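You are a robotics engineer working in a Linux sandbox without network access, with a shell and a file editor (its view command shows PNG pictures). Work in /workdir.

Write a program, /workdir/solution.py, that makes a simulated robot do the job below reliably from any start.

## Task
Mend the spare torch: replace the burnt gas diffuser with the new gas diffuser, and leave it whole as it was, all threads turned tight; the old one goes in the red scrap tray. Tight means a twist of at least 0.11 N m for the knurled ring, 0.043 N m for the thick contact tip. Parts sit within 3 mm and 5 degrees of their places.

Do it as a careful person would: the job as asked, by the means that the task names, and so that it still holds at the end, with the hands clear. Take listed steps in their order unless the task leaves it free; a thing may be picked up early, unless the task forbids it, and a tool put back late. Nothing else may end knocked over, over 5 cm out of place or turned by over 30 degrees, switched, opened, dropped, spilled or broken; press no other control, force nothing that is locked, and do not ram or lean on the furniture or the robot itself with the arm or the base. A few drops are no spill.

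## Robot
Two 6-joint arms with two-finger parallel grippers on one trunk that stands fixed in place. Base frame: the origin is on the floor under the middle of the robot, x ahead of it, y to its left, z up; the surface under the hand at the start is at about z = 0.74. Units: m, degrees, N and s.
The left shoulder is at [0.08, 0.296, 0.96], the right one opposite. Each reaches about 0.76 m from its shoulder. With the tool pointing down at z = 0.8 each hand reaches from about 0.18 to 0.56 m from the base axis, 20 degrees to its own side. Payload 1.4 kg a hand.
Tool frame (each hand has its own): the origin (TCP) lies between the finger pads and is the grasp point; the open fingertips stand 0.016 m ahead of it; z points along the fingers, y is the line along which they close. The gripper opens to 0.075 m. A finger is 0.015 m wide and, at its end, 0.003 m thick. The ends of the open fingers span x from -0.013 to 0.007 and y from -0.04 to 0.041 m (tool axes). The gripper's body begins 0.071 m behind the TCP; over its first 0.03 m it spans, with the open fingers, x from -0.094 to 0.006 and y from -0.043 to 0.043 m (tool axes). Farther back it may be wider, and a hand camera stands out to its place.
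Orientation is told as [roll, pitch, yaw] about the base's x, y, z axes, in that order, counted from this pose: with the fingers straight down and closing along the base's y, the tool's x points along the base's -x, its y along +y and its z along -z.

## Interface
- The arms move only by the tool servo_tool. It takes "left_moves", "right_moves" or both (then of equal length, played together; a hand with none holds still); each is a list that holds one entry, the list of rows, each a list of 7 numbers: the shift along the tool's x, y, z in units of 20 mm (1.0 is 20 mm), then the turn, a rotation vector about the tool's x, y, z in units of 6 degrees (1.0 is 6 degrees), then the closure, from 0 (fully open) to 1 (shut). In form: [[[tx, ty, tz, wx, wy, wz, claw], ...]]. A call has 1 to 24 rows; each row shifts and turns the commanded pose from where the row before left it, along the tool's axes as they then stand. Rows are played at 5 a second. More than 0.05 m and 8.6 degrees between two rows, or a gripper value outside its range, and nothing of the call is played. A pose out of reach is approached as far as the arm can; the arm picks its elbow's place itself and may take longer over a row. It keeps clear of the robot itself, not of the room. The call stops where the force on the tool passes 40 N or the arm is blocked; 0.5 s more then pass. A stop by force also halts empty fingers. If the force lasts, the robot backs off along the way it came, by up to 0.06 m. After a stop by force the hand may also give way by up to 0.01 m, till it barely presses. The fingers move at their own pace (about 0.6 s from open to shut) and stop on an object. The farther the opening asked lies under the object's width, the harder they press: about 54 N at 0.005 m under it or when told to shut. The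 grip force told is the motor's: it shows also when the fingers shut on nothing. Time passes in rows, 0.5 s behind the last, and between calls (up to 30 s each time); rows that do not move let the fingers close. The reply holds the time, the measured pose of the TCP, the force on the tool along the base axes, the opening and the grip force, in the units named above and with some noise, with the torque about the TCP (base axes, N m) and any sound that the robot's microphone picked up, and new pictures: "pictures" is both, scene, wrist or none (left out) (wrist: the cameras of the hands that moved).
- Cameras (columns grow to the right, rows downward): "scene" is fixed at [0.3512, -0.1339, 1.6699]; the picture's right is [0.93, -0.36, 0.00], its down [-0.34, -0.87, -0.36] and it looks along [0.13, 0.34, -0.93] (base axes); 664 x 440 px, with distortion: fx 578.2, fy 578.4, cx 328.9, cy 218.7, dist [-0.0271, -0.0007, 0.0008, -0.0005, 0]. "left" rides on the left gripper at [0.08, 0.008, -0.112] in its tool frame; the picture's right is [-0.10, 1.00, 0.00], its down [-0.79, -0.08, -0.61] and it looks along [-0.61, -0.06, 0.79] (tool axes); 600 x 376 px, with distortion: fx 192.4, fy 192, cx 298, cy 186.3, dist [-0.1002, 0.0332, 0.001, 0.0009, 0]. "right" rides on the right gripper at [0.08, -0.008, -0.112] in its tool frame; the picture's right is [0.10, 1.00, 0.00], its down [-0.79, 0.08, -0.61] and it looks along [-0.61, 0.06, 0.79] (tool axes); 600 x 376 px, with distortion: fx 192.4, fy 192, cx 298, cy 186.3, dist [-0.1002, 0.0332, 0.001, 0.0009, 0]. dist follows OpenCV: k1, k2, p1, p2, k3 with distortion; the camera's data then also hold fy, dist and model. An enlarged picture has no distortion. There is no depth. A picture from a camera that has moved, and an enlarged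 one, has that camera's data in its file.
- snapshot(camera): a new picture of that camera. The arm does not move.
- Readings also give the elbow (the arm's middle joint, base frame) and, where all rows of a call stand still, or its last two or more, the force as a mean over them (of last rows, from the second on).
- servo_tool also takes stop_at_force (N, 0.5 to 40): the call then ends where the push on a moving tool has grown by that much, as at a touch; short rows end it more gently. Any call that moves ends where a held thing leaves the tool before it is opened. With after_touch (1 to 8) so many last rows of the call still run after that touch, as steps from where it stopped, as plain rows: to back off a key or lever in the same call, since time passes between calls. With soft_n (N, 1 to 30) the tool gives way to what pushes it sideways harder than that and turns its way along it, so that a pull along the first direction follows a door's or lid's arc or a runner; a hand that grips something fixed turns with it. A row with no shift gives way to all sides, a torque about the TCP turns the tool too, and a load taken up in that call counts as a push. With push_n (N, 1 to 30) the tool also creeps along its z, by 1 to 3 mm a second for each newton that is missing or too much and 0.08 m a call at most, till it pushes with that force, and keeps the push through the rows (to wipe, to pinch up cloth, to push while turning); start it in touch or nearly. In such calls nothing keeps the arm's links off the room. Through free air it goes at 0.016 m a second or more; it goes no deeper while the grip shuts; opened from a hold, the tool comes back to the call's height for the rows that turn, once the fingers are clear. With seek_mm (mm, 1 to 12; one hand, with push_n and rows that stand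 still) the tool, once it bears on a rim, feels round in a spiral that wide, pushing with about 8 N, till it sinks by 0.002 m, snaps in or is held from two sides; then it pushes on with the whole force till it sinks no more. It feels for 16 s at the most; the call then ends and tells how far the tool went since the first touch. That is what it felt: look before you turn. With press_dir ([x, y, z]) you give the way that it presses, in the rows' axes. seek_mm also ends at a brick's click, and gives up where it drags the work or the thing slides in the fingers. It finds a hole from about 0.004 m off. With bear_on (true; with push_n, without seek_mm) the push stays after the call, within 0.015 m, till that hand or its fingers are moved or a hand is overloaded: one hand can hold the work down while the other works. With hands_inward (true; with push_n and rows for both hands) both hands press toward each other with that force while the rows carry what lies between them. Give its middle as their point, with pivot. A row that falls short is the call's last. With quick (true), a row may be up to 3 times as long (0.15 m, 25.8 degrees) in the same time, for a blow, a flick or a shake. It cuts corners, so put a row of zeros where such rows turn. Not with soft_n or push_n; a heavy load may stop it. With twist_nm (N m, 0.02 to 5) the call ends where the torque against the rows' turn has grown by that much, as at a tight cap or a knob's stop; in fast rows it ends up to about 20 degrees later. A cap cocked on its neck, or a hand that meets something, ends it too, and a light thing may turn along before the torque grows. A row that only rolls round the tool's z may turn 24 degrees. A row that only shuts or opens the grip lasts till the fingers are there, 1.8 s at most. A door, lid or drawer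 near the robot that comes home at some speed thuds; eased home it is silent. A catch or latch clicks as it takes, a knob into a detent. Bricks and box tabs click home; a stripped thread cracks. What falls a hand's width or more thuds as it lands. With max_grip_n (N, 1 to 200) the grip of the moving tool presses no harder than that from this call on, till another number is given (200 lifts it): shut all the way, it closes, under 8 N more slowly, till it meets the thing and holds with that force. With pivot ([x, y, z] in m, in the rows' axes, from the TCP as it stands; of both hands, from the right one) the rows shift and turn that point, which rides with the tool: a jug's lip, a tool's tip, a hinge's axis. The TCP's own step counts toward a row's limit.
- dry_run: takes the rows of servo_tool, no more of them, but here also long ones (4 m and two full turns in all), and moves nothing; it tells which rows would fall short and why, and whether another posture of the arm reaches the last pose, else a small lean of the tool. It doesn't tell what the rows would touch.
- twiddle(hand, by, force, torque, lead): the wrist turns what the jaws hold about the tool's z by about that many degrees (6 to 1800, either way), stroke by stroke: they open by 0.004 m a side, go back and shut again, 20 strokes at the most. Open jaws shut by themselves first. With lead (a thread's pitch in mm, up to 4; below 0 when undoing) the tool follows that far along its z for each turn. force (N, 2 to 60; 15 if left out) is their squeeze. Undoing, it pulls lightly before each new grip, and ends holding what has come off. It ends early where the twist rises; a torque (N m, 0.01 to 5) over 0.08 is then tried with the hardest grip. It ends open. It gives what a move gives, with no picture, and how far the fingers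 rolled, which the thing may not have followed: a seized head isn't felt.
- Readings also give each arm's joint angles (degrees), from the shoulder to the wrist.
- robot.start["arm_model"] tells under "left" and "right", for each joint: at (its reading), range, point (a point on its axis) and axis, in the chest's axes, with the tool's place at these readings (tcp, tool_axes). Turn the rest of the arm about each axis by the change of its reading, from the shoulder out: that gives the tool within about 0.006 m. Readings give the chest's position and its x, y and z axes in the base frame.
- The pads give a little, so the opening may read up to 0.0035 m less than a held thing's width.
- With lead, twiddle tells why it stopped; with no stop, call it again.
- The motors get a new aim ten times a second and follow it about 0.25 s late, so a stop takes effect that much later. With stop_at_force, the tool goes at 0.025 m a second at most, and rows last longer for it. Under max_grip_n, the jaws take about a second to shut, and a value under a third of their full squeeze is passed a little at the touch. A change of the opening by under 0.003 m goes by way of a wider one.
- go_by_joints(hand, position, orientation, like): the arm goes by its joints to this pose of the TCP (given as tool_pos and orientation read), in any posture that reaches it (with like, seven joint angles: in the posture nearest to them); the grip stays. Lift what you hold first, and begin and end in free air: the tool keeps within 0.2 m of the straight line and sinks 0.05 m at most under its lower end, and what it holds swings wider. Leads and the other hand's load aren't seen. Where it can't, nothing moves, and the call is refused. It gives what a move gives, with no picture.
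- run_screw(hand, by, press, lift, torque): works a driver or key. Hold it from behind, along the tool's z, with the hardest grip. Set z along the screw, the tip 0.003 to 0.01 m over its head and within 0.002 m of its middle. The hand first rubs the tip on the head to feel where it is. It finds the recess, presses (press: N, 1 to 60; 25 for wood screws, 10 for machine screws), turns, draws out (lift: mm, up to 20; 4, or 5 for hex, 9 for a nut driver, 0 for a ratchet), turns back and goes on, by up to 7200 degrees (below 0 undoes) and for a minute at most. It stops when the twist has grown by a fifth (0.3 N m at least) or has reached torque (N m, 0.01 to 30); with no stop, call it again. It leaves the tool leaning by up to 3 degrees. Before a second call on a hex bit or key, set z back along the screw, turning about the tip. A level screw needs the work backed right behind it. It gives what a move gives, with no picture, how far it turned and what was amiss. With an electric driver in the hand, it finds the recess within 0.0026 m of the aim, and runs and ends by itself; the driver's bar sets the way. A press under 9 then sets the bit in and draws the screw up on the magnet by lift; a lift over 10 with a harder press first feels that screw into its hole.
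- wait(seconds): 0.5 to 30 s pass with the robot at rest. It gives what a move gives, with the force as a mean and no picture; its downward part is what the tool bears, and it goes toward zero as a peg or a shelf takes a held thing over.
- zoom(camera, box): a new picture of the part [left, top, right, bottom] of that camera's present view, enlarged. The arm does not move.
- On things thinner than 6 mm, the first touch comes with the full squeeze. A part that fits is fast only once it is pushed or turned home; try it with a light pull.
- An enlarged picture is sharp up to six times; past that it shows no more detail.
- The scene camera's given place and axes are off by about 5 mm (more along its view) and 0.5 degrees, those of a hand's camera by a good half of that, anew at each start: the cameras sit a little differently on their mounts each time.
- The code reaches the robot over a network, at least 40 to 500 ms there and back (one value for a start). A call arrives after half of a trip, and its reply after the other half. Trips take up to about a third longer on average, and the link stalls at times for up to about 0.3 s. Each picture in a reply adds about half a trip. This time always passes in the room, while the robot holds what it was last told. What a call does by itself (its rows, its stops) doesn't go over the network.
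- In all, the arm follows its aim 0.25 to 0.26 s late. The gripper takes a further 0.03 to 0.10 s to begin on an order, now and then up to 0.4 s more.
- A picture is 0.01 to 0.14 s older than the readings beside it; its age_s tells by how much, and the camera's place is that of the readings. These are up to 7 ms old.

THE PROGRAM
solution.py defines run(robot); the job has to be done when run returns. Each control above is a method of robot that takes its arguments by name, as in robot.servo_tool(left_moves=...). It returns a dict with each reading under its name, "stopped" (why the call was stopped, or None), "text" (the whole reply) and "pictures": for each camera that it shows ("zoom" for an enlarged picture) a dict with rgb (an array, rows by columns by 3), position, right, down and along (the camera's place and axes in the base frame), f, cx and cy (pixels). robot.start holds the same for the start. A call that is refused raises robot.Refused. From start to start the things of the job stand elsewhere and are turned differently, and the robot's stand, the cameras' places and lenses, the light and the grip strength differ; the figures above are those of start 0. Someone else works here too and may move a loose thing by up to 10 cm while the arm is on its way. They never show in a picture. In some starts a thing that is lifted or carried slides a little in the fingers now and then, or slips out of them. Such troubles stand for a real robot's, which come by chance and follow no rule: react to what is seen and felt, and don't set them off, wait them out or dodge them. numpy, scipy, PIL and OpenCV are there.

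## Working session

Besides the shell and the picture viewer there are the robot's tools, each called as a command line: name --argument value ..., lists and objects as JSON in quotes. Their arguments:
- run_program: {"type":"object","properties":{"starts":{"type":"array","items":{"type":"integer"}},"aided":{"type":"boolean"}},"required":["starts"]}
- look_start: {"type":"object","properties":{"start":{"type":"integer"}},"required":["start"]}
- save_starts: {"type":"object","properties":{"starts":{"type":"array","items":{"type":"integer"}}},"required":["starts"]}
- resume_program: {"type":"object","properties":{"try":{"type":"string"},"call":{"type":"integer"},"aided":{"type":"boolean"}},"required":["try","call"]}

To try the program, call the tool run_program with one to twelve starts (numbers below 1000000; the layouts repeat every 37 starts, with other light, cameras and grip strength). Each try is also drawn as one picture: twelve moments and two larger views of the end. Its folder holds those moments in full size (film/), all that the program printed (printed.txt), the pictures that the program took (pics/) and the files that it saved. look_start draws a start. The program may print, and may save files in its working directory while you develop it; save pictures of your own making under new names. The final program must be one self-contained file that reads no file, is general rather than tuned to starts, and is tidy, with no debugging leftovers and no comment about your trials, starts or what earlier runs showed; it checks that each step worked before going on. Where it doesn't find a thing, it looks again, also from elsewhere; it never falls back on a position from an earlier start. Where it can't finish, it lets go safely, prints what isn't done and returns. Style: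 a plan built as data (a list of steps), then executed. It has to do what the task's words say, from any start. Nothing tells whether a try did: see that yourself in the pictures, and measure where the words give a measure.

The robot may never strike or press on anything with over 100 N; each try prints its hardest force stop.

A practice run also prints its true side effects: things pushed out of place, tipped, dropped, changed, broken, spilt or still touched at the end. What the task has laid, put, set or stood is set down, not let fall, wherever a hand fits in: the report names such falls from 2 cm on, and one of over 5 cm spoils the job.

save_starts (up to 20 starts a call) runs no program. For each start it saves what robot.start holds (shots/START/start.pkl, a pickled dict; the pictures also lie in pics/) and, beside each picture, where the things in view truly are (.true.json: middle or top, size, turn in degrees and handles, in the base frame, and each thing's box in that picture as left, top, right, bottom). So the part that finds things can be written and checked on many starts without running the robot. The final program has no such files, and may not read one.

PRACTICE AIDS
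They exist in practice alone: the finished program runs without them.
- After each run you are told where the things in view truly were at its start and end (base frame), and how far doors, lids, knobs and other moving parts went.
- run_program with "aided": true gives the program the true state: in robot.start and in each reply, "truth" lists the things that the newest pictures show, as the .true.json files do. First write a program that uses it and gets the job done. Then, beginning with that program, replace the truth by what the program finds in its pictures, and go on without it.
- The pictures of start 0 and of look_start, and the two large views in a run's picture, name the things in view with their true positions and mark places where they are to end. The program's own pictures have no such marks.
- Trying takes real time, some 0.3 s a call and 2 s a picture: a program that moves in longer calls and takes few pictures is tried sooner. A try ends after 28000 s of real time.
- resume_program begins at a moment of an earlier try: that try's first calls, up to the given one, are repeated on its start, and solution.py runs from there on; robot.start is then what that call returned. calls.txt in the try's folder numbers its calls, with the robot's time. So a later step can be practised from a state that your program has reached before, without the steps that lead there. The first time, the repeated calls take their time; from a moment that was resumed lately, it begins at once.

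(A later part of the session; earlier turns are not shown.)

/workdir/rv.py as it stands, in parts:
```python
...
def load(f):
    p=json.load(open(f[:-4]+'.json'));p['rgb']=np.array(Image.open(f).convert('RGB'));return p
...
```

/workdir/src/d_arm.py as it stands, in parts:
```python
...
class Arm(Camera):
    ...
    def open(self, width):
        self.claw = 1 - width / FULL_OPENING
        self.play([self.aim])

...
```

```bash
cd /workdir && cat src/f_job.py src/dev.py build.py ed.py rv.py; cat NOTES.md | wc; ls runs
```

```text
# ---------------------------------------------------------------- the job

HOLE = np.array([-0.0173, 0.1356, 0.012])
FIXTURES = [Block(0.068, 0, 0.12, 0.31, 0), Block(0.01, 0, 0.055, 0.07, PLATE_TOP), Block(0, 0, 0.015, 0.015, STEM_TOP),
            Block(0.085, 0, 0.07, 0.03, 0.055), Block(*HOLE[:2], 0.018, 0.018, HOLE[2]),
            Block(-0.015, 0.204, 0.005, 0.005, 0.02), Block(-0.016, -0.123, 0.005, 0.005, 0.02)]
RESTS = {NOZZLE: (-0.11, 0.26), RING: (-0.10, 0.14)}


class Job:
    """The state of the work: a part is in a hand, loose on the bench, or else on the torch."""

    def __init__(self, robot):
        self.robot = robot
        self.hands = [Hand(robot, "left"), Hand(robot, "right")]
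        self.overview = self.tray = None
        self.loose = {}

    @property
    def main(self):
        """The hand that works at the torch."""
        return self.hands[0]

    @property
    def blocks(self):
        parts = [Block(*place[:2], part.radius, part.radius, place[2] + part.height) for part, place in self.loose.items()]
        return FIXTURES + parts + [self.tray]

    @property
    def cruise(self):
        """A height above everything on the bench."""
        held = [hand.part for hand in self.hands]
        return 0.018 + max([STEM_TOP] + [p.seat + p.height for p in (NOZZLE, TIP) if p not in [*self.loose, *held]])

    def place_of(self, part):
        return self.loose.get(part, self.main.on_stem(part.seat))

    def free_place(self, near):
        """The nearest place on the table with room around it."""
        grid = level_grid((-0.2, -0.09, -0.3, 0.3), TABLE, 0.01)
        grid = grid[distances(grid, self.blocks[2:]) > 0.06]
        return grid[np.linalg.norm(grid[:, :2] - near, axis=1).argmin()]

    # -- looking

    def survey(self, _):
        for hand in self.hands:
            hand.park()
        self.overview = Overview(self.robot)
        for hand in self.hands:
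            hand.base = inverse(self.overview.bench)
        self.hands.sort(key=lambda hand: np.linalg.norm(hand.shoulder))
        self.look_around()

    def look_around(self):
        for hand in self.hands:
            if not hand.parked:
                hand.park()
        view = self.overview.picture_of(level_grid(WORK_AREA, 0.0, 0.05))
        self.tray = find_tray(view)
        self.main.note("tray", np.array(self.tray) * [1e3, 1e3, 1e3, 1e3, 1e3, 1])  # dev
        for place in white_spots(view):
            try:
                self.loose[NEW] = self.overview.spot(NEW, place, 0.007)
                return
            except Lost:
                pass
        raise Lost("the new diffuser is not to be seen")

    # -- taking and putting

    def go(self, hand, place):
        """Takes the foot of what a hand holds or aims at to a place, with the other hand out of the way."""
        for other in self.hands:
            if other is not hand and not other.parked:
                other.park()
        if not hand.calibrated:
            hand.calibrate()
        hand.travel(hand.holding(place), self.cruise)
        return hand.locate()

    def take(self, hand, part, grip, turn):
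        """Grips a part where it stands."""
        hand.grip, hand.turn = grip, turn
        top = self.place_of(part)[2] + part.height
        clear = UP * (max(top, 0 if part in self.loose else STEM_TOP) + 0.012 - part.hold)
        self.go(hand, self.place_of(part) * [1, 1, 0] + clear)
        hand.open(part.width + GAPE)
        seen = hand.spot(part, self.place_of(part), 0.008 if part in self.loose else 0.003)
        place = seen if part in self.loose else self.place_of(part)
        hand.settle(hand.holding(place * [1, 1, 0] + clear), (2.5, 2.5, 4), 2)
        hand.move(hand.holding(place + 0.003 * UP), stride=0.008)
        hand.approach(place)
        hand.grasp(part, place)

    def lift(self, hand):
        """Draws what the hand grips straight up, until it is free."""
        part = hand.part
        place = self.loose.pop(part, None)
        hand.slide(hand.on_stem(self.cruise - 0.006) if place is None else place + 0.018 * UP)
        hand.locate()
        hand.inspect()

    def fetch(self, part, goal, hands):
        """Has one of some hands hold a part free, with a grip that will serve at a goal."""
        for hand in hands:
            if hand.part is part:
                return hand
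        for hand in hands if part in self.loose else [self.main]:
            places = [self.place_of(part), goal] + [hand.on_stem(STEM_TOP)] * (part not in self.loose)
            merit, grip = hand.best_grip(part, places, self.blocks)
            hand.note("fetch", hand.name, part.name, merit, angles(grip))  # dev
            if merit > -2:
                self.take(hand, part, grip, hand.best_turn(part, grip, places[0], self.blocks)[1])
                self.lift(hand)
                return hand
        between = self.free_place(np.mean([hand.shoulder[:2] for hand in self.hands], 0) + [0.3, 0])
        if np.linalg.norm(goal - between) < 0.05 or np.linalg.norm(self.place_of(part) - between) < 0.05:
            raise Trouble("no hand can get at the %s" % part.name)
        self.put(part, between)
        return self.fetch(part, goal, hands)

    def carry(self, part, goal, hands):
        """Brings a part over a goal. Returns the hand, and what it sees from there."""
        hand = self.fetch(part, goal, hands)
        hand.turn = hand.best_turn(part, hand.grip, goal, self.blocks)[1]
        view = self.go(hand, goal + 0.016 * UP)
        hand.inspect()
        return hand, view

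    def leave(self, hand, loose):
        """Lets the part go, lifts the hand off it and looks where it stands."""
        part, place = hand.part, hand.foot
        hand.release()
        if loose:
            self.loose[part] = place
        hand.move(hand.holding(place + UP * (part.height - part.hold + 0.008)), stride=0.008)
        hand.locate()

    def put(self, part, place):
        hand, _ = self.carry(part, place, self.hands)
        if place is HOLE:
            hand.enter(HOLE, 0.001)
            place = HOLE - 0.008 * UP
        hand.set_down(place)
        self.leave(hand, loose=True)
        self.loose[part] = hand.spot(part, np.r_[self.loose[part][:2], place[2]], 0.004)

    def check_seated(self, part):
        self.leave(self.main, loose=False)
        height = self.main.spot(part, self.place_of(part), 0.0008, 0.004)[2]
        if abs(height - part.seat) > 0.0028:
            print("the %s is %.1f mm off its seat" % (part.name, (height - part.seat) / MM))

    # -- the steps

    def set_aside(self, part):
        side = np.sign(self.main.shoulder[1])
        self.put(part, HOLE if part is TIP else self.free_place(np.multiply(RESTS[part], [1, side])))

    def unscrew(self, part):
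        if self.main.part is not part:
            self.take(self.main, part, pose(-part.hold * UP), -SWEEP)
        self.main.unscrew()
        self.lift(self.main)

    def scrap(self, part):
        for _ in range(3):
            aimed = np.array([self.tray.x, self.tray.y, self.tray.top])
            hand, view = self.carry(part, aimed, self.hands)
            self.tray = find_tray(view)
            hand.note("tray", np.array(self.tray) * [1e3, 1e3, 1e3, 1e3, 1e3, 1])  # dev
            if np.hypot(*(aimed[:2] - self.tray[:2])) < 0.018:
                hand.set_down(np.r_[aimed[:2], 0.006])
                self.leave(hand, loose=True)
                return
        raise Trouble("the tray does not stay in its place")

    def fit(self, part):
        hand = self.fetch(part, self.main.on_stem(STEM_TOP), [self.main])
        hand.turn = 0
        self.go(hand, hand.on_stem(self.cruise))
        hand.inspect()
        for height, play in part.ledges:
            hand.enter(hand.on_stem(height), play)
        hand.set_down(hand.on_stem(part.seat + PITCH * part.turns))
        if part.turns:
            hand.start_thread()
        elif part is NOZZLE:
            hand.press_home()
        if not part.turns:
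            self.check_seated(part)

    def tighten(self, part):
        if self.main.part is not part:
            self.take(self.main, part, pose(-part.hold * UP), SWEEP)
        self.main.tighten()
        self.check_seated(part)

    def stand_clear(self, _):
        for hand in self.hands:
            hand.park()


PLAN = [
    (Job.survey, None),
    (Job.set_aside, NOZZLE),
    (Job.unscrew, TIP),
    (Job.set_aside, TIP),
    (Job.unscrew, RING),
    (Job.set_aside, RING),
    (Job.scrap, BURNT),
    (Job.fit, NEW),
    (Job.fit, RING),
    (Job.tighten, RING),
    (Job.fit, TIP),
    (Job.tighten, TIP),
    (Job.fit, NOZZLE),
    (Job.stand_clear, None),
]


def run(robot):
    job, first = Job(robot), 0
    job, first = restore(BLOB) if "BLOB" in globals() else (job, 0)  # dev
    for number, (action, part) in list(enumerate(PLAN))[first:]:
        checkpoint("s%d" % number, (job, number))  # dev
        note("STEP", number, action.__name__, part and part.name)  # dev
        action(job, part)

# ---- dev harness
import pickle, traceback, time
np.set_printoptions(precision=2, suppress=True, linewidth=220)
DBG = open('dbg.txt', 'w')
class Log:
    def __init__(s, robot):
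        s.r = robot; s.start = robot.start; s.Refused = robot.Refused; s.log = [('start', {}, s.strip(robot.start))]; s.t = 0; s.npic = 0
    def strip(s, r):
        d = dict(r); d['pictures'] = {c: {k: v for k, v in p.items() if k != 'rgb'} for c, p in r.get('pictures', {}).items()}; return d
    def __getattr__(s, n):
        f = getattr(s.r, n)
        def g(**k):
            r = f(**k); s.log.append((n, k, s.strip(r))); s.t = r.get('time_s', s.t); s.npic += len(r.get('pictures', {}))
            odd = [l for l in r['text'].split('\n') if not l.startswith(('left_', 'right_', 'chest', 'time_s', 'left joints allow', 'right joints allow', 'taken')) and 'times; it has' not in l]
            if odd or r['stopped']: note('!!', n, r['stopped'], odd)
            return r
        return g
LOG = None; VIEWS = []
def fmt(a):
    if isinstance(a, (float, np.floating)): return '%.3g' % a if abs(a) < 100 else '%.0f' % a
    return ' '.join(str(a).split()).replace('[ ', '[')
def note(*a): print('#%d p%d %.0fs' % (len(LOG.log) - 1, LOG.npic, LOG.t), *map(fmt, a), file=DBG, flush=True)
Camera.note = staticmethod(note)
_pic = Camera.picture
def _picture(self, box):
    v = _pic(self, box); VIEWS.append((LOG.npic, v, dict(side=self.name, mount=self.mount, joints=self.joints, aim=self.aim, opening=self.opening, plate=self.plate.copy(), guess=v.pose.copy(), grip=self.grip) if self.name != 'scene' else {}))
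    if len(VIEWS) > 6: VIEWS[-7][1].rgb = None
    return v
Camera.picture = _picture
def wr(arm):
    r=arm.reply;s=arm.name;return np.array(r.get(s+'_mean force',r[s+'_contact_force'])).round(1),r[s+'_ft_torque'][2],r[s+'_gripper_width']*1e3,r[s+'_finger_force']
Arm.tell = lambda self, *a: note(*a, show(self.hand), 'foot', self.foot * 1e3, *wr(self))
def show(at): return np.r_[at[:3, 3] * 1e3, angles(at)].round(1)
class _P(pickle.Pickler):
    def persistent_id(s, o):
        if isinstance(o, Log): return 'robot'
        if isinstance(o, np.ndarray) and o.size > 1e5: return 'cls:None'
        if isinstance(o, Part): return 'cls:' + [k for k, v in globals().items() if v is o][0]
        if isinstance(o, type) and globals().get(o.__name__) is o: return 'cls:' + o.__name__
        if callable(o) and getattr(o, '__globals__', None) is globals() and not hasattr(o, '__self__'): return 'cls:' + o.__qualname__
class _U(pickle.Unpickler):
    def persistent_load(s, i): return LOG if i == 'robot' else eval(i[4:])
def checkpoint(name, state):
    with open('ck_%s.pkl' % name, 'wb') as f: _P(f).dump(state)
    note('CHECKPOINT', name, 'call', getattr(LOG.r, '_n', None))
def restore(blob):
    import io, base64, zlib
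    return _U(io.BytesIO(zlib.decompress(base64.b64decode(blob)))).load()
def harness(main):
    def run(robot):
        global LOG
        LOG = Log(robot)
        try: main(LOG)
        except Exception as e: print(traceback.format_exc(), file=DBG); print('EXC', repr(e))
        finally:
            pickle.dump(LOG.log, open('log.pkl', 'wb')); pickle.dump([(n, v.pose, d) for n, v, d in VIEWS], open('views.pkl', 'wb')); note('cpu', time.process_time()); DBG.flush()
    return run
"""build.py final | dev [experiment.py] [checkpoint.pkl]"""
import sys,glob,re,base64,zlib
src=''.join(open(f).read() for f in sorted(glob.glob('src/[a-z]_*.py')))
if sys.argv[1]=='final':
    src=''.join(l for l in src.splitlines(True) if not l.rstrip().endswith('# dev')).rstrip()+'\n'
    open('solution.py','w').write(src)
else:
    open('lib.py','w').write(src+'\nnp.set_printoptions(precision=2,suppress=True,linewidth=220)\ndef note(*a): pass\nCamera.note=staticmethod(note)\n')
    if sys.argv[1]=='lib': sys.exit()
    src+=open('src/dev.py').read()
    if len(sys.argv)>3: src+='\nBLOB=%r\n'%base64.b64encode(zlib.compress(open(sys.argv[3],'rb').read())).decode()
    src+=open(sys.argv[2]).read() if len(sys.argv)>2 and sys.argv[2]!='-' else '\nmain=run\n'
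    open('solution.py','w').write(src+'\nrun=harness(main)\n')
def sub(f,a,b,n=1):
    f='src/'+f+'.py';s=open(f).read();assert a in s,(f,a);open(f,'w').write(s.replace(a,b) if n==0 else s.replace(a,b,n))
def cut(f,a,b,new):
    """replace from a up to (not including) b"""
    f='src/'+f+'.py';s=open(f).read();i=s.index(a);j=s.index(b,i+1) if b else len(s);open(f,'w').write(s[:i]+new+s[j:])
"""offline helpers: views of a run"""
import glob,json,pickle,numpy as np,cv2
from PIL import Image
import lib
from lib import *
def load(f):
    p=json.load(open(f[:-4]+'.json'));p['rgb']=np.array(Image.open(f).convert('RGB'));return p
class Run:
    def __init__(s,name):
        s.dir=glob.glob('runs/%s*'%name)[0]
        s.files=sorted((f for f in glob.glob(s.dir+'/pics/*.png') if '/000_' not in f),key=lambda f:int(f.split('/')[-1].split('_')[0]))
        s.log=pickle.load(open(s.dir+'/log.pkl','rb'));n=sum(len(r['pictures']) for _,_,r in s.log[1:]);s.files=s.files[len(s.files)-n:]
        s.meta={n:(p,d) for n,p,d in pickle.load(open(s.dir+'/views.pkl','rb'))}
    def view(s,n):
        v=View(load(s.files[n-1]))
        if n in s.meta: v.pose,v.d=s.meta[n]; v.hand=v.pose@inverse(v.d['mount'])@HAND if 'mount' in v.d else None
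        return v
def draw(v,pts=(),sc=1.5,col=(0,255,0),im=None,r=.7):
    if im is None: im=cv2.resize(v.rgb.clip(0,255).astype(np.uint8),None,fx=sc,fy=sc,interpolation=cv2.INTER_CUBIC)
    for p in np.reshape(pts,(-1,2)):
        if abs(p).max()<5000: cv2.circle(im,tuple(int(x) for x in ((p+.5)*sc-.5)*16),int(16*r),col,-1,cv2.LINE_AA,4)
    return im
def sheet(ims,cols,out='tmp/m.png',labels=None):
    h=max(i.shape[0] for i in ims);w=max(i.shape[1] for i in ims);rows=-(-len(ims)//cols)
    M=np.zeros((rows*h,cols*w,3),np.uint8)
    for k,i in enumerate(ims):
        i=np.ascontiguousarray(i)
        if labels: cv2.putText(i,str(labels[k]),(3,14),cv2.FONT_HERSHEY_SIMPLEX,.45,(255,255,0),1,cv2.LINE_AA)
        M[k//cols*h:k//cols*h+i.shape[0],k%cols*w:k%cols*w+i.shape[1]]=i
    Image.fromarray(M).save(out)
def gam(im,g=.7): return (255*(im/255.)**g).astype(np.uint8)
if __name__=='__main__':
    import sys
    R=Run(sys.argv[1]);cols=int(sys.argv[2]);sc=float(sys.argv[3]);ns=[int(a) for a in sys.argv[4:]]
    sheet([gam(draw(R.view(n),sc=sc),.8) for n in ns],cols,labels=ns)
     27     884    5407
002_start0
003_start0
004_start0
004_start1
005_start0
005_start1
005_start4
006_start0
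006_start1
007_start0
008_start0
009_start0
010_start0
011_start0
012_start0
013_start0
014_start0
014_start1
014_start4
015_start38
015_start39
015_start40
015_start42
015_start43
015_start44
015_start45
015_start46
015_start48
015_start50
015_start52
015_start54
016_start0
016_start2
016_start6
017_start0
017_start2
017_start6
```

```bash
cd /workdir; ls runs/017_start0 runs/017_start2; cat runs/017_start2/printed.txt | tail -30
```

```text
runs/017_start0:
calls.txt
ck_s0.pkl
ck_s1.pkl
ck_s10.pkl
ck_s11.pkl
ck_s12.pkl
ck_s13.pkl
ck_s2.pkl
ck_s3.pkl
ck_s4.pkl
ck_s5.pkl
ck_s6.pkl
ck_s7.pkl
ck_s8.pkl
ck_s9.pkl
dbg.txt
film
film.png
log.pkl
pics
printed.txt
solution.py
views.pkl

runs/017_start2:
calls.txt
ck_s0.pkl
ck_s1.pkl
ck_s2.pkl
ck_s3.pkl
ck_s4.pkl
ck_s5.pkl
ck_s6.pkl
dbg.txt
film
film.png
log.pkl
pics
printed.txt
solution.py
views.pkl
EXC Lost('the burnt diffuser does not stand where it should')
```

View /workdir/start0/pics/000_scene.png

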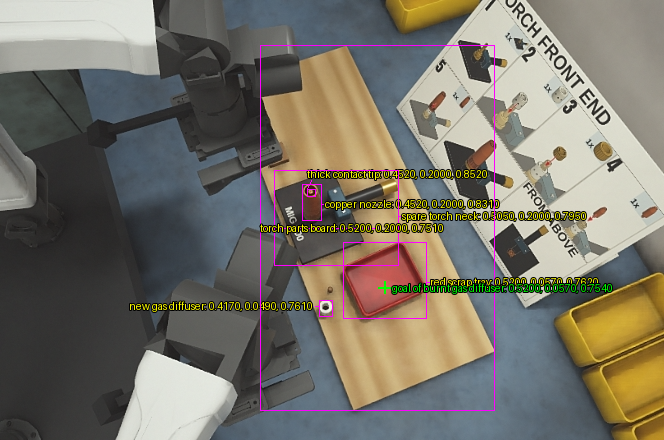

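View /workdir/runs/017_start2/film.png

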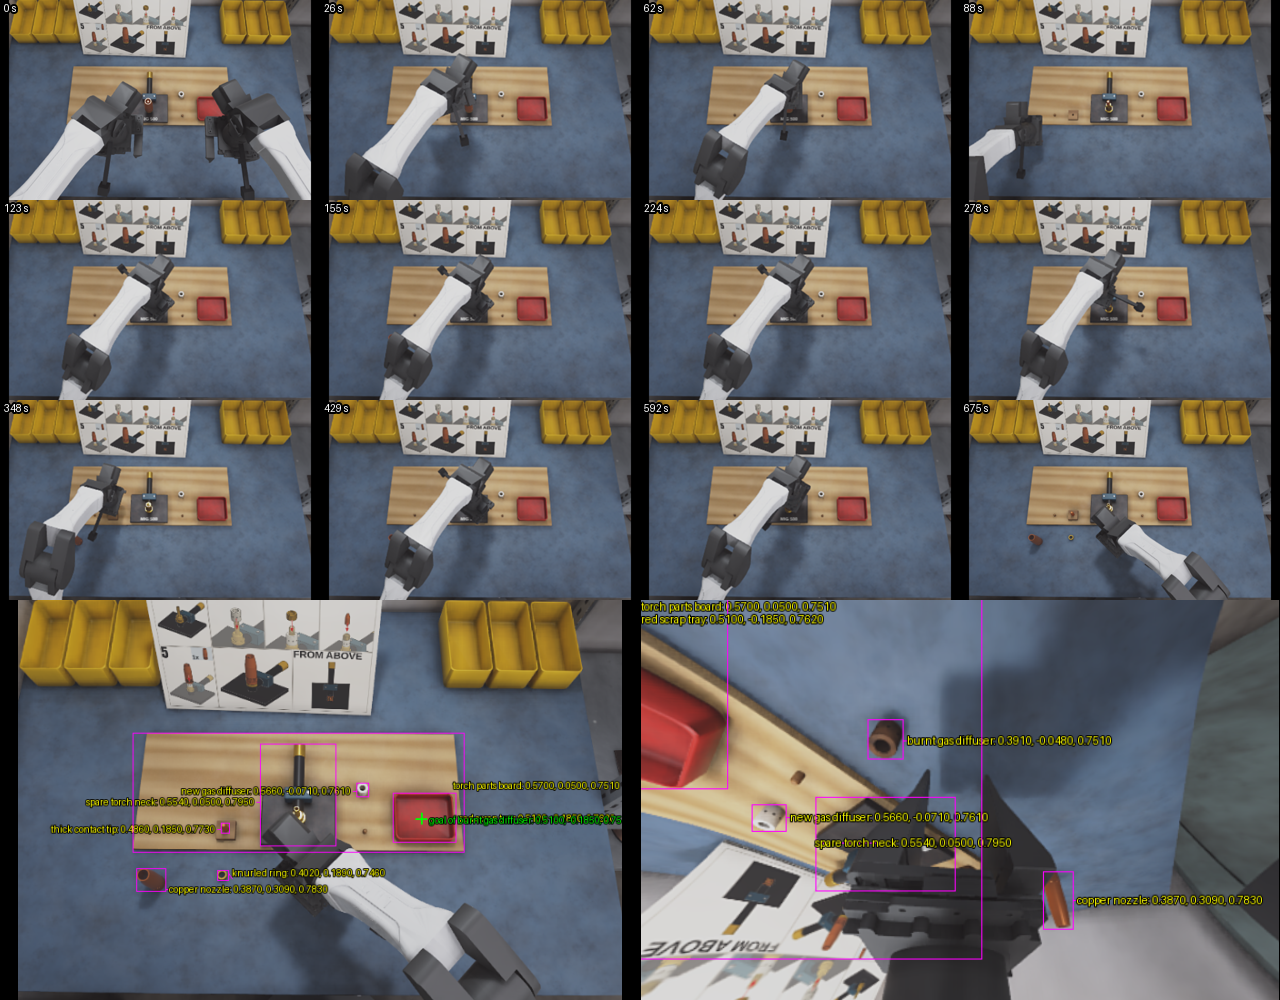

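```bash
cd /workdir && grep -n "STEP" runs/017_start0/dbg.txt; sed -n '/STEP 6/,$p' runs/017_start2/dbg.txt | cut -c1-200 | grep -v " locate " | head -60
```

```text
2:#0 p0 0s STEP 0 survey None
7:#5 p3 4s STEP 1 set_aside nozzle
33:#48 p18 73s STEP 2 unscrew contact tip
81:#140 p36 253s STEP 3 set_aside contact tip
95:#165 p43 298s STEP 4 unscrew knurled ring
132:#219 p56 397s STEP 5 set_aside knurled ring
141:#232 p60 415s STEP 6 scrap burnt diffuser
160:#259 p70 455s STEP 7 fit new diffuser
187:#303 p85 522s STEP 8 fit knurled ring
212:#342 p97 588s STEP 9 tighten knurled ring
323:#472 p109 742s STEP 10 fit contact tip
347:#508 p121 800s STEP 11 tighten contact tip
472:#652 p132 978s STEP 12 fit nozzle
518:#724 p157 1094s STEP 13 stand_clear None
#276 p68 566s STEP 6 scrap burnt diffuser
#276 p68 566s fetch left burnt diffuser -inf [0. -0. 0.]
#276 p68 566s fetch left burnt diffuser 11.7 [0. 2. 0.]
#282 p70 580s spot left burnt diffuser [-0.39 0.84 53. ] [0.14 0.86 52.99] 0.649
#291 p72 599s approached [-0.39 0.84 53. ] [-0.4 0.7 58.9 -30.1 -2. 0.1] foot [-0.43 0.67 52.87] [1.2 -0.5 -0.1] -0.03 38.5 0
#294 p73 603s grasped [-0.4 0.3 59. -30.1 -2. 0.2] foot [-0.39 0.84 53. ] [-0.3 0.2 0.1] 0.02 19.6 19.9
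#295 p73 608s slid [-0.54 0.78 103. ] [-1.9 2.2 105.2 -30.1 -1.5 0.2] foot [-1.89 2.76 99.21] [-4.9 3.1 -0.9] -0.01 19.6 19.8
#297 p75 608s inspect burnt diffuser [-0.4 0.4 -6. -0. 2. -0.2] [0.1 0.1 -6. -0. 3.3 -0.1] 0.549 [0.1 0.2 -5.7 -0. 1.4 -0.1] 0.588
#302 p77 617s inspect burnt diffuser [0.1 0.1 -6. -0. 3.3 -0.1] [0.1 0.1 -6. -0. 3.4 -0. ] 0.554 [0.2 0.1 -6.1 0. 3.5 0.1] 0.554
#303 p77 621s slid [-140. -50. -8.] [-140.6 -50.1 -0.9 -45.3 -3.5 -0.1] foot [-140.2 -50.41 -6.84] [-0.5 -0. 1.5] 0.03 19.6 19.8
#304 p77 623s slid [-140. -50. -12.84] [-140. -50.8 -3.7 -45.3 -3.6 -0.2] foot [-139.61 -51.13 -9.71] [0.1 0.2 4.9] 0.06 19.6 19.6
#305 p77 625s slid [-140. -50. -15.71] [-140. -50.9 -3.8 -45.3 -3.6 -0.2] foot [-139.56 -51.16 -9.74] [-0.7 -0.2 5.6] 0.02 19.6 19.9
#310 p79 630s spot left burnt diffuser [-139.56 -51.16 -10. ] [-139.64 -50.81 -9.99] 0.659
#310 p79 630s fetch left burnt diffuser -inf [0. -0. 0.]
#310 p79 630s fetch right burnt diffuser 12 [0. -0. 0.]
#316 p80 647s mount [0.61 -0.32 -0.44 -0.1 -0.01 -0.02]
#324 p83 665s errors [-0.54 0.23 0.29 3.15 -3.47 1.77 0. 2.25 0.3 4.17 9.74 0. -0.03 0.01 0. -0.01 0.01 -0.02 0.02 -0.01 0.01 0.01 -0.97 0.04 -0. 0. -0.15]
#329 p85 674s spot right burnt diffuser [-139.64 -50.81 -9.99] [-139.64 -50.81 -9.99] 0
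Traceback (most recent call last):
  File "solution.py", line 1392, in run
    try: main(LOG)
         ~~~~^^^^^
  File "solution.py", line 1338, in run
    action(job, part)
    ~~~~~~^^^^^^^^^^^
  File "solution.py", line 1279, in scrap
    hand, view = self.carry(part, aimed, self.hands)
                 ~~~~~~~~~~^^^^^^^^^^^^^^^^^^^^^^^^^
  File "solution.py", line 1234, in carry
    hand = self.fetch(part, goal, hands)
  File "solution.py", line 1230, in fetch
    return self.fetch(part, goal, hands)
           ~~~~~~~~~~^^^^^^^^^^^^^^^^^^^
  File "solution.py", line 1223, in fetch
    self.take(hand, part, grip, hand.best_turn(part, grip, places[0], self.blocks)[1])
    ~~~~~~~~~^^^^^^^^^^^^^^^^^^^^^^^^^^^^^^^^^^^^^^^^^^^^^^^^^^^^^^^^^^^^^^^^^^^^^^^^^
  File "solution.py", line 1198, in take
    seen = hand.spot(part, self.place_of(part), 0.008 if part in self.loose else 0.003)
  File "solution.py", line 455, in spot
    raise Lost("the %s does not stand where it should" % part.name)
<run_path>.Lost: the burnt diffuser does not stand where it should

#329 p85 674s cpu 22.3
```

```bash
cd /workdir && for s in 0 6; do for st in 9 11; do echo "start $s step $st"; sed -n "/STEP $st /,/STEP $((st+1)) /p" runs/017_start$s/dbg.txt | grep " spun " | awk '{printf "%s:%s:%s ", $5,$6,$(NF-2)}' | tail -c 900; echo; done; done; for s in 0 2 6; do echo start $s; sed -n "/STEP 2 /,/STEP 5 /p" runs/017_start$s/dbg.txt | grep -E "heaved|STEP" | sed 's/\[[^]]*\] foot \[[^]]*\]//' | cut -c1-100; done
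```

```text
start 0 step 9
0:-1.81:0.06 -95:-2:0.04 -104:-1.66:0.08 100:0.976:-0.04 85:-1.61:0.08 70:-1.76:0.04 55:-1.96:0.06 40:-1.69:0.06 25:-1.9:0.06 10:-1.88:0.03 -5:-1.52:0.03 -20:-1.86:0.06 -35:-1.84:0.09 -50:-1.76:0.08 -65:-1.86:0.05 -80:-1.58:0.1 -84:-1.77:0.08 -99:-1.93:0.04 -104:-1.86:0.04 100:1.26:-0.06 85:-1.52:0.05 70:-1.99:0.08 55:-1.77:0.05 40:-2.03:0.01 25:-1.91:0.05 10:-1.98:0.04 -5:-1.83:0.05 -20:-1.88:0.07 -35:-1.86:0.05 -50:-1.74:0.07 -65:-1.93:0.05 -80:-1.81:0.09 -95:-1.96:0.09 -104:-1.67:0.1 100:1.14:-0.05 96:-1.86:0 81:-1.38:0.02 66:-1.52:0.08 51:-1.52:0.07 36:-1.96:0.05 21:-2.02:0.08 6:-1.91:0.07 -9:-1.69:0.08 -24:-1.92:0.06 -39:-1.87:0.08 -54:-2.23:0.13 -58:-2.18:0.14 -62:-2:0.16 -66:-2.64:0.18 -70:-2.96:0.2 -74:-3.05:0.23 -78:-2.84:0.17 -82:-2.36:0.15 -86:-2.12:0.1 -90:-1.5:0.07 -104:-3.37:0.3 100:1.34:-0.02 96:-2.67:0.2 92:-2.52:0.15 88:-2.22:0.1 84:-1.72:0.07 69:-3.66:0.44 65:-3.97:0.5 
start 0 step 11
1.79:0.06 -95:-1.79:0.05 -104:-1.39:0.06 100:0.972:-0.02 85:-1.38:0.03 70:-1.32:0.02 55:-1.63:0.02 40:-1.67:0.01 25:-1.57:0.08 10:-1.47:0.07 -5:-1.4:0.07 -20:-1.63:0.05 -35:-1.71:0.03 -50:-1.78:0.05 -65:-1.33:0.05 -80:-1.74:0.08 -95:-1.57:0.1 -99:-1.53:0.06 -104:-1.61:0.04 100:0.978:-0.07 85:-1.24:0.05 70:-1.49:0.06 55:-1.53:0.06 40:-1.36:0.02 25:-1.45:0.1 21:-1.62:0.07 6:-1.42:0.05 -9:-1.69:0.01 -24:-0.781:0.05 -39:-1.36:0.07 -54:-1.46:0.04 -69:-1.51:0.06 -84:-1.64:0.08 -99:-1.31:0.03 -104:-1.71:0.04 100:1.59:-0.04 85:-1.29:0.03 70:-0.786:0.05 55:-1.03:0.07 40:-1.1:0.04 25:-1.56:0.06 10:-1.15:0.09 -5:-0.722:0.07 -20:-1.36:0.07 -35:-1.59:0.08 -50:-0.824:0.04 -65:-0.863:0.04 -80:-0.628:0.05 -95:-1.26:0.06 -104:-1.03:0.06 100:1.77:-0.07 85:-1.32:0.04 70:-1.4:0.06 55:-1.11:0.05 40:-1.47:0.05 25:-1.58:0.04 10:-1.43:0.11 6:-1.67:0.06 -9:-1.83:0.11 -13:-1.81:0.11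 -17:-2.09:0.21 -21:-2.46:0.25 
start 6 step 9
5:-1.8:0.04 -104:-1.51:0.06 100:1.17:-0.03 85:-1.84:0.08 70:-1.73:0.07 55:-1.99:0.06 40:-1.63:0.07 25:-1.64:0.08 10:-1.58:0.06 -5:-1.66:0.06 -20:-1.74:0.03 -35:-1.79:0.04 -50:-1.84:0.08 -65:-1.77:0.04 -80:-1.78:0.05 -95:-1.98:0.08 -104:-1.42:0.07 100:0.858:-0.05 85:-1.94:0.02 70:-1.8:0.06 55:-1.63:0.09 40:-1.81:0.04 25:-1.71:0.03 10:-1.9:0.07 -5:-1.82:0.05 -20:-1.86:0.04 -35:-1.59:0.05 -50:-1.72:0.07 -65:-1.67:0.08 -80:-1.83:0.03 -95:-1.92:0.03 -104:-1.48:0.05 100:0.783:-0.04 85:-2.16:0.07 70:-2.17:0.06 55:-1.9:0.07 40:-1.63:0.06 25:-1.89:0.07 10:-2.03:0.06 -5:-1.76:0.06 -20:-1.7:0.04 -35:-1.76:0.08 -50:-1.43:0.05 -65:-1.53:0.07 -80:-1.87:0.06 -95:-1.88:0.01 -104:-1.39:0.04 100:0.783:-0.05 85:-1.86:0.03 70:-1.61:0.04 55:-1.78:0.06 40:-1.98:0.09 25:-1.76:0.06 10:-1.63:0.09 -5:-1.29:0.07 -20:-1.82:0.08 -35:-1.85:0.05 -50:-1.8:0.06 -65:-2.09:0.09 -80:-1.46:0.08 -95:-3.01:0.28 -99:-3.2:0.29 
start 6 step 11
:0.07 -65:-1.53:0.07 -80:-1.71:0.02 -95:-1.67:0.03 -104:-1.33:0.05 100:1.12:-0.05 85:-1.62:0.07 70:-1.73:0.04 55:-1.44:0.09 40:-1.79:0.06 25:-1.79:0.07 10:-1.76:0.07 -5:-1.47:0.03 -20:-1.37:0.05 -35:-1.81:0.03 -50:-1.7:0.05 -65:-1.79:0.04 -80:-1.46:0.05 -95:-1.57:0.04 -104:-1.18:0.01 100:1.18:-0.03 85:-1.41:0.07 70:-1.65:0.07 55:-1.2:0.05 40:-1.67:0.06 25:-1.74:0.08 10:-1.63:0.08 -5:-1.47:0.06 -20:-1.36:0.02 -35:-1.81:0.03 -50:-1.6:0.06 -65:-1.51:0.04 -80:-1.75:0.04 -95:-1.8:0.02 -104:-1.42:0 100:1.09:-0.03 85:-1.52:0.07 70:-1.54:0.03 55:-0.866:0.04 40:-1.31:0.07 25:-1.84:0.01 10:-1.71:0.04 -5:-1.54:0.06 -20:-1.56:0.04 -35:-1.64:0.06 -50:-1.62:0.04 -65:-1.46:0.02 -80:-1.4:0.04 -95:-1.61:0.05 -104:-1.14:0.03 100:0.903:-0.03 85:-1.12:0.05 70:-1.6:0.07 55:-1.64:0.05 40:-1.41:0.04 25:-1.58:0.06 10:-1.62:0.06 -5:-1.69:0.1 -9:-2:0.11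 -13:-2.14:0.11 -17:-1.98:0.12 -21:-2.21:0.14 -25:-2.04:0.16 
start 0
#48 p18 73s STEP 2 unscrew contact tip
#123 p32 223s heaved 8 0.562  [3. -0.7 -4.8] -0.05 11.5 28.3
#130 p33 237s heaved 8 0.54  [3. -0.9 -4.4] -0.02 11.3 31.6
#137 p34 251s heaved 8 6.19  [2.2 -0.5 -1. ] 0.01 11.1 27.2
#140 p36 253s STEP 3 set_aside contact tip
#157 p40 286s heaved -11 -6.36  [-0.9 -0.4 1.7] -0.01 11.1 27.5
#165 p43 298s STEP 4 unscrew knurled ring
#198 p51 358s heaved 8 0.81  [2.5 -0.8 -4.8] -0.02 16.7 31.6
#205 p52 372s heaved 8 0.76  [2.8 -0.7 -4.6] -0.05 16.4 30.3
#216 p54 394s heaved 8 5.98  [0.2 -0.6 -1.8] 0.01 16.8 31.2
#219 p56 397s STEP 5 set_aside knurled ring
start 2
#52 p18 96s STEP 2 unscrew contact tip
#133 p33 278s heaved 8 0.183  [5. -3.2 -3.5] -0.03 11.3 32
#144 p35 302s heaved 8 0.616  [6.9 -4.2 -2.3] 0 11.4 32.4
#151 p36 318s heaved 8 8.5  [3. -2.1 -0.6] -0.01 11.3 30.5
#154 p38 320s STEP 3 set_aside contact tip
#167 p43 345s heaved -10.7 -8.44  [-0.7 -0.2 0.9] 0.02 11.3 30.7
#175 p46 355s STEP 4 unscrew knurled ring
#241 p59 500s heaved 8 0.569  [3.3 -1.8 -6. ] 0 16 30.4
#253 p61 527s heaved 8 0.345  [1.7 -1.2 -6.8] 0 16.7 28.1
#260 p62 543s heaved 8 9.24  [3.6 -2. -1.3] 0.02 16 30.9
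#263 p64 545s STEP 5 set_aside knurled ring
start 6
#54 p18 85s STEP 2 unscrew contact tip
#120 p30 211s heaved 8 0.658  [2.4 -1.4 -4.3] 0 11.2 26.2
#127 p31 225s heaved 8 0.69  [2.6 -2.2 -3.8] 0.02 11.5 26.9
#134 p32 239s heaved 8 1.03  [1. -1.1 -1.1] 0.03 11.1 27.2
#146 p34 262s heaved 8 1.02  [2.2 -1. -1.3] -0.01 11.5 27.2
#153 p35 276s heaved 8 0.769  [1.3 -0.7 -0.9] -0.01 11.5 26.4
#160 p36 290s heaved 8 2.45  [1.9 -1.1 -0.9] -0.02 11.3 27.1
#173 p38 316s heaved 8 3.05  [3. -1.7 -0.8] 0.04 11.2 26.5
#176 p40 318s STEP 3 set_aside contact tip
#193 p44 350s heaved -11.3 -10.5  [-1.2 0.2 1.1] -0.02 11.2 26.2
#201 p47 358s STEP 4 unscrew knurled ring
#240 p56 428s heaved 8 0.797  [2. -1. -5.3] -0.04 15.7 28
#247 p57 441s heaved 8 0.881  [1.9 -0.9 -5.2] 0.04 17.1 29.9
#256 p59 458s heaved 8 2.61  [0.3 -0.3 -2. ] 0 16.1 28.2
#265 p61 474s heaved 8 3.88  [2.2 -0.8 -1.1] 0.03 16.7 29.2
#268 p63 476s STEP 5 set_aside knurled ring
```

```bash
cd /workdir && sed -n "/STEP 4 /,/STEP 5 /p" runs/017_start2/dbg.txt | grep -v " locate " | cut -c1-190 | head -24; python3 - <<'E'
import pickle,numpy as np
np.set_printoptions(precision=1,suppress=True,linewidth=200)
L=pickle.load(open('runs/017_start2/log.pkl','rb'))
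for i in range(180,214):
    n,k,r=L[i]
    if 'left_joint angles' in r: print(i,n,len(k.get('left_moves',[[]])[0]),np.array(r['left_joint angles'])[[0,1,3,4,5,6]],np.array(r['left_tool_pos'])*1e3,r['left_contact_force'])
E
```

```text
#175 p46 355s STEP 4 unscrew knurled ring
#181 p48 366s spot left knurled ring [-0. 0.86 75. ] [-0.07 0.3 75.01] 0.453
#208 p52 429s approached [-0. 0.86 75. ] [-2.7 1.7 76.7 -130.1 0.1 0.6] foot [-2.68 1.67 72.71] [-3.2 1.5 -0.8] 0.01 35 0
#211 p53 433s grasped [-0.4 0.1 78.3 -130.2 0.2 1.2] foot [-0. 0.86 75. ] [-0.3 0.6 0. ] 0.01 17 31.6
#212 p53 438s spun 100 1.01 [0.1 1.9 78.8 69.6 -0.3 -1.2] foot [0.09 1.06 75.52] [-1.2 -1.2 -1.2] -0.07 17 31.3
#215 p53 444s spun -100 -0.753 [0.3 -1.3 79.5 -130.3 0.1 1.6] foot [0.41 -1.35 75.46] [0.5 -0.1 -0.1] 0.06 35.8 0
#218 p55 447s approached [0.08 1. 75.56] [0.3 0.1 79.6 -130.4 0.3 1.4] foot [0.44 0.08 75.62] [0. -0.2 -0.2] 0.01 35.8 0
#220 p55 454s spun 100 1.11 [0.1 1.5 80.1 69.6 0. -1.2] foot [0.14 1.46 76.09] [-1.1 -1.1 0.2] -0.03 16.2 28.8
#223 p55 460s spun -100 -1.1 [0.2 0.2 80.6 -129.9 0.2 1.4] foot [0.25 0.15 76.63] [0.2 0.2 -0.6] 0.02 34.9 0.1
#224 p56 460s approached [0.08 1.09 76.11] [0.4 0.6 80.6 -129.9 0.3 1.4] foot [0.54 0.56 76.58] [0.2 0.2 -0.6] 0.02 34.9 0.1
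#226 p56 467s spun 100 1.13 [0.9 1.8 81.1 69.6 -0.1 -1.4] foot [1.02 1.73 77.05] [0.6 -2.3 0.5] -0.03 16.9 29.1
#229 p56 473s spun -100 -0.851 [1.4 -1.9 82.4 -130.4 0.4 1.9] foot [1.57 -2.01 78.37] [2.2 -1.2 0.5] 0.04 35.7 0
#238 p59 490s approached [0.01 1.05 76.67] [-0.2 1.6 80.2 -130.1 0.2 1.2] foot [-0.11 1.6 76.21] [0. -0.4 0.4] -0.02 35.7 0
#240 p59 497s spun 100 1.16 [-0.3 1.1 80.2 69.6 0.2 -1.1] foot [-0.25 1.1 76.19] [-1.2 -1.5 -0. ] -0.06 16.1 30.1
#241 p59 500s heaved 8 0.569 [-0.1 1. 80.8 69.7 0.3 -1.1] foot [-0.04 0.93 76.76] [3.3 -1.8 -6. ] 0 16 30.4
#244 p59 506s spun -100 -0.678 [0.8 -1.3 80.6 -130.4 0.3 1.6] foot [0.95 -1.39 76.64] [0.8 -0.5 -0. ] 0.04 34.9 0.1
#250 p61 517s approached [0.01 1.03 77.22] [-1.3 1.2 80.2 -130.3 0.1 1. ] foot [-1.2 1.13 76.25] [-2.5 1.7 -1.4] -0.01 34.9 0.1
#252 p61 524s spun 100 1.16 [0.1 2.3 80.9 69.6 -0.3 -1.2] foot [0.21 2.29 76.89] [0.4 -2.5 0.1] -0.03 16.7 28.1
#253 p61 527s heaved 8 0.345 [0.5 2.5 81.2 69.7 -0.4 -1.3] foot [0.64 2.54 77.24] [1.7 -1.2 -6.8] 0 16.7 28.1
#256 p61 533s spun -100 -0.888 [-0.6 -0. 81. -130.2 0.2 1.3] foot [-0.55 -0.09 76.97] [-0.2 0.4 -0.6] 0.04 35.8 0
#257 p62 533s approached [0.07 0.99 77.78] [-0.1 -0.3 81.2 -130.2 0.2 1.4] foot [-0.02 -0.3 77.18] [-0.2 0.4 -0.6] 0.04 35.8 0
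#259 p62 540s spun 100 0.845 [1.3 3.2 82.1 70.1 0. -1.4] foot [1.4 3.15 78.05] [1.4 -2.2 0.4] 0 16 31.2
#260 p62 543s heaved 8 9.24 [2. 2.1 91.3 70.1 0.1 -2.2] foot [2.18 2.03 87.3 ] [3.6 -2. -1.3] 0.02 16 30.9
#261 p62 545s slid [-0.01 1.05 103. ] [-3.1 3.2 102.3 70.1 0.2 -1. ] foot [-3.07 3.21 98.26] [-5.3 3.3 -1. ] -0.02 16 31.7
180 servo_tool 1 [ 31.5  60.8  37.4  82.5  81.4 -98.8] [500.5  51.4 868.6] [-2.0, 0.8, 0.3]
182 servo_tool 7 [ 31.4  62.6  38.5  80.5  81.5 -98.8] [501.4  52.1 847.7] [-0.7, 0.8, 1.1]
184 servo_tool 9 [ 31.4  62.5  38.3  79.9  81.8 -98.7] [505.   50.5 849.9] [3.0, -2.1, 0.7]
185 servo_tool 9 [ 31.5  62.5  38.7  79.8  81.6 -98.7] [503.4  50.8 847.8] [1.4, -1.3, 1.0]
186 servo_tool 9 [ 31.4  62.4  39.5  79.8  81.7 -99.2] [501.4  52.5 845.1] [3.6, -2.6, 0.7]
187 servo_tool 9 [ 31.4  62.5  39.1  79.9  81.6 -99.1] [502.2  51.1 846.5] [1.9, -1.6, 0.4]
188 servo_tool 9 [ 31.4  62.5  38.9  79.5  82.1 -99.1] [504.8  51.5 847. ] [-0.6, 0.2, -0.3]
189 servo_tool 9 [ 31.5  62.5  38.9  79.9  81.6 -99.1] [502.7  50.8 847.1] [-0.1, -0.8, -1.4]
191 servo_tool 9 [ 31.5  62.5  38.7  79.7  81.7 -98.7] [504.1  50.4 848.5] [2.2, -1.7, 0.3]
192 servo_tool 9 [ 31.5  62.4  38.6  80.3  81.7 -98.8] [502.1  51.2 849.3] [2.3, -1.5, 1.1]
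193 servo_tool 9 [ 31.5  62.4  39.4  79.4  81.8 -98.7] [503.2  51.2 846.1] [2.0, -1.0, -0.5]
194 servo_tool 9 [ 31.5  62.4  39.6  79.9  81.6 -98.8] [500.4  52.6 845. ] [-0.1, 0.2, -0.4]
195 servo_tool 9 [ 31.4  62.5  39.8  79.9  81.6 -99.3] [499.8  53.3 843.1] [-2.1, 0.1, -0.7]
196 servo_tool 9 [ 31.4  62.5  38.6  79.9  81.4 -98.8] [503.5  50.1 848.4] [-2.4, 0.7, -0.6]
197 servo_tool 9 [ 31.5  62.4  38.7  79.8  81.9 -98.8] [504.7  50.9 849.4] [2.5, -0.7, 1.2]
198 servo_tool 9 [ 31.5  62.4  39.1  79.7  81.5 -99. ] [502.7  50.5 847.5] [2.2, -1.8, -0.2]
200 servo_tool 9 [ 31.5  61.9  39.1  79.7  81.9 -98.5] [503.5  50.7 851.5] [-0.9, 0.7, 1.3]
201 servo_tool 9 [ 31.3  62.   39.7  79.6  81.4 -99. ] [502.2  52.2 848.4] [-2.7, 0.9, 0.1]
202 servo_tool 9 [ 31.6  62.   39.7  78.9  81.9 -98.9] [504.3  50.4 848. ] [-2.3, 1.0, 0.0]
203 servo_tool 9 [ 31.3  61.8  40.7  78.8  81.5 -99.3] [502.4  52.9 845.4] [3.7, -2.2, 0.1]
204 servo_tool 9 [ 31.5  61.8  41.1  78.8  81.6 -99.2] [500.1  52.8 843.5] [0.8, 0.2, -0.4]
205 servo_tool 9 [ 31.5  62.   39.1  79.   81.9 -99.2] [506.4  49.4 850.8] [-2.3, 1.6, -0.7]
206 servo_tool 9 [ 31.5  61.9  39.6  78.9  81.7 -98.6] [504.9  50.4 849.3] [1.5, -0.8, 0.1]
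207 servo_tool 9 [ 31.4  61.9  40.7  79.   81.4 -98.7] [500.2  52.7 844. ] [-3.7, 1.7, -1.9]
209 servo_tool 1 [ 31.4  61.9  40.5  79.   81.5 -98.7] [501.5  52.3 845.6] [-2.1, 0.5, -1.9]
210 servo_tool 3 [ 31.4  61.9  40.4  78.8  81.5 -98.8] [502.3  51.6 845.7] [-2.3, 1.9, -0.4]
212 servo_tool 16 [ 28.3  61.9  40.4  78.7 101.6  98.4] [502.3  51.2 845.5] [-1.0, 0.0, -1.7]
213 servo_tool 1 [ 28.5  61.9  40.3  78.5 101.5  98.4] [502.1  49.1 845.4] [-1.3, 1.0, -2.5]
```

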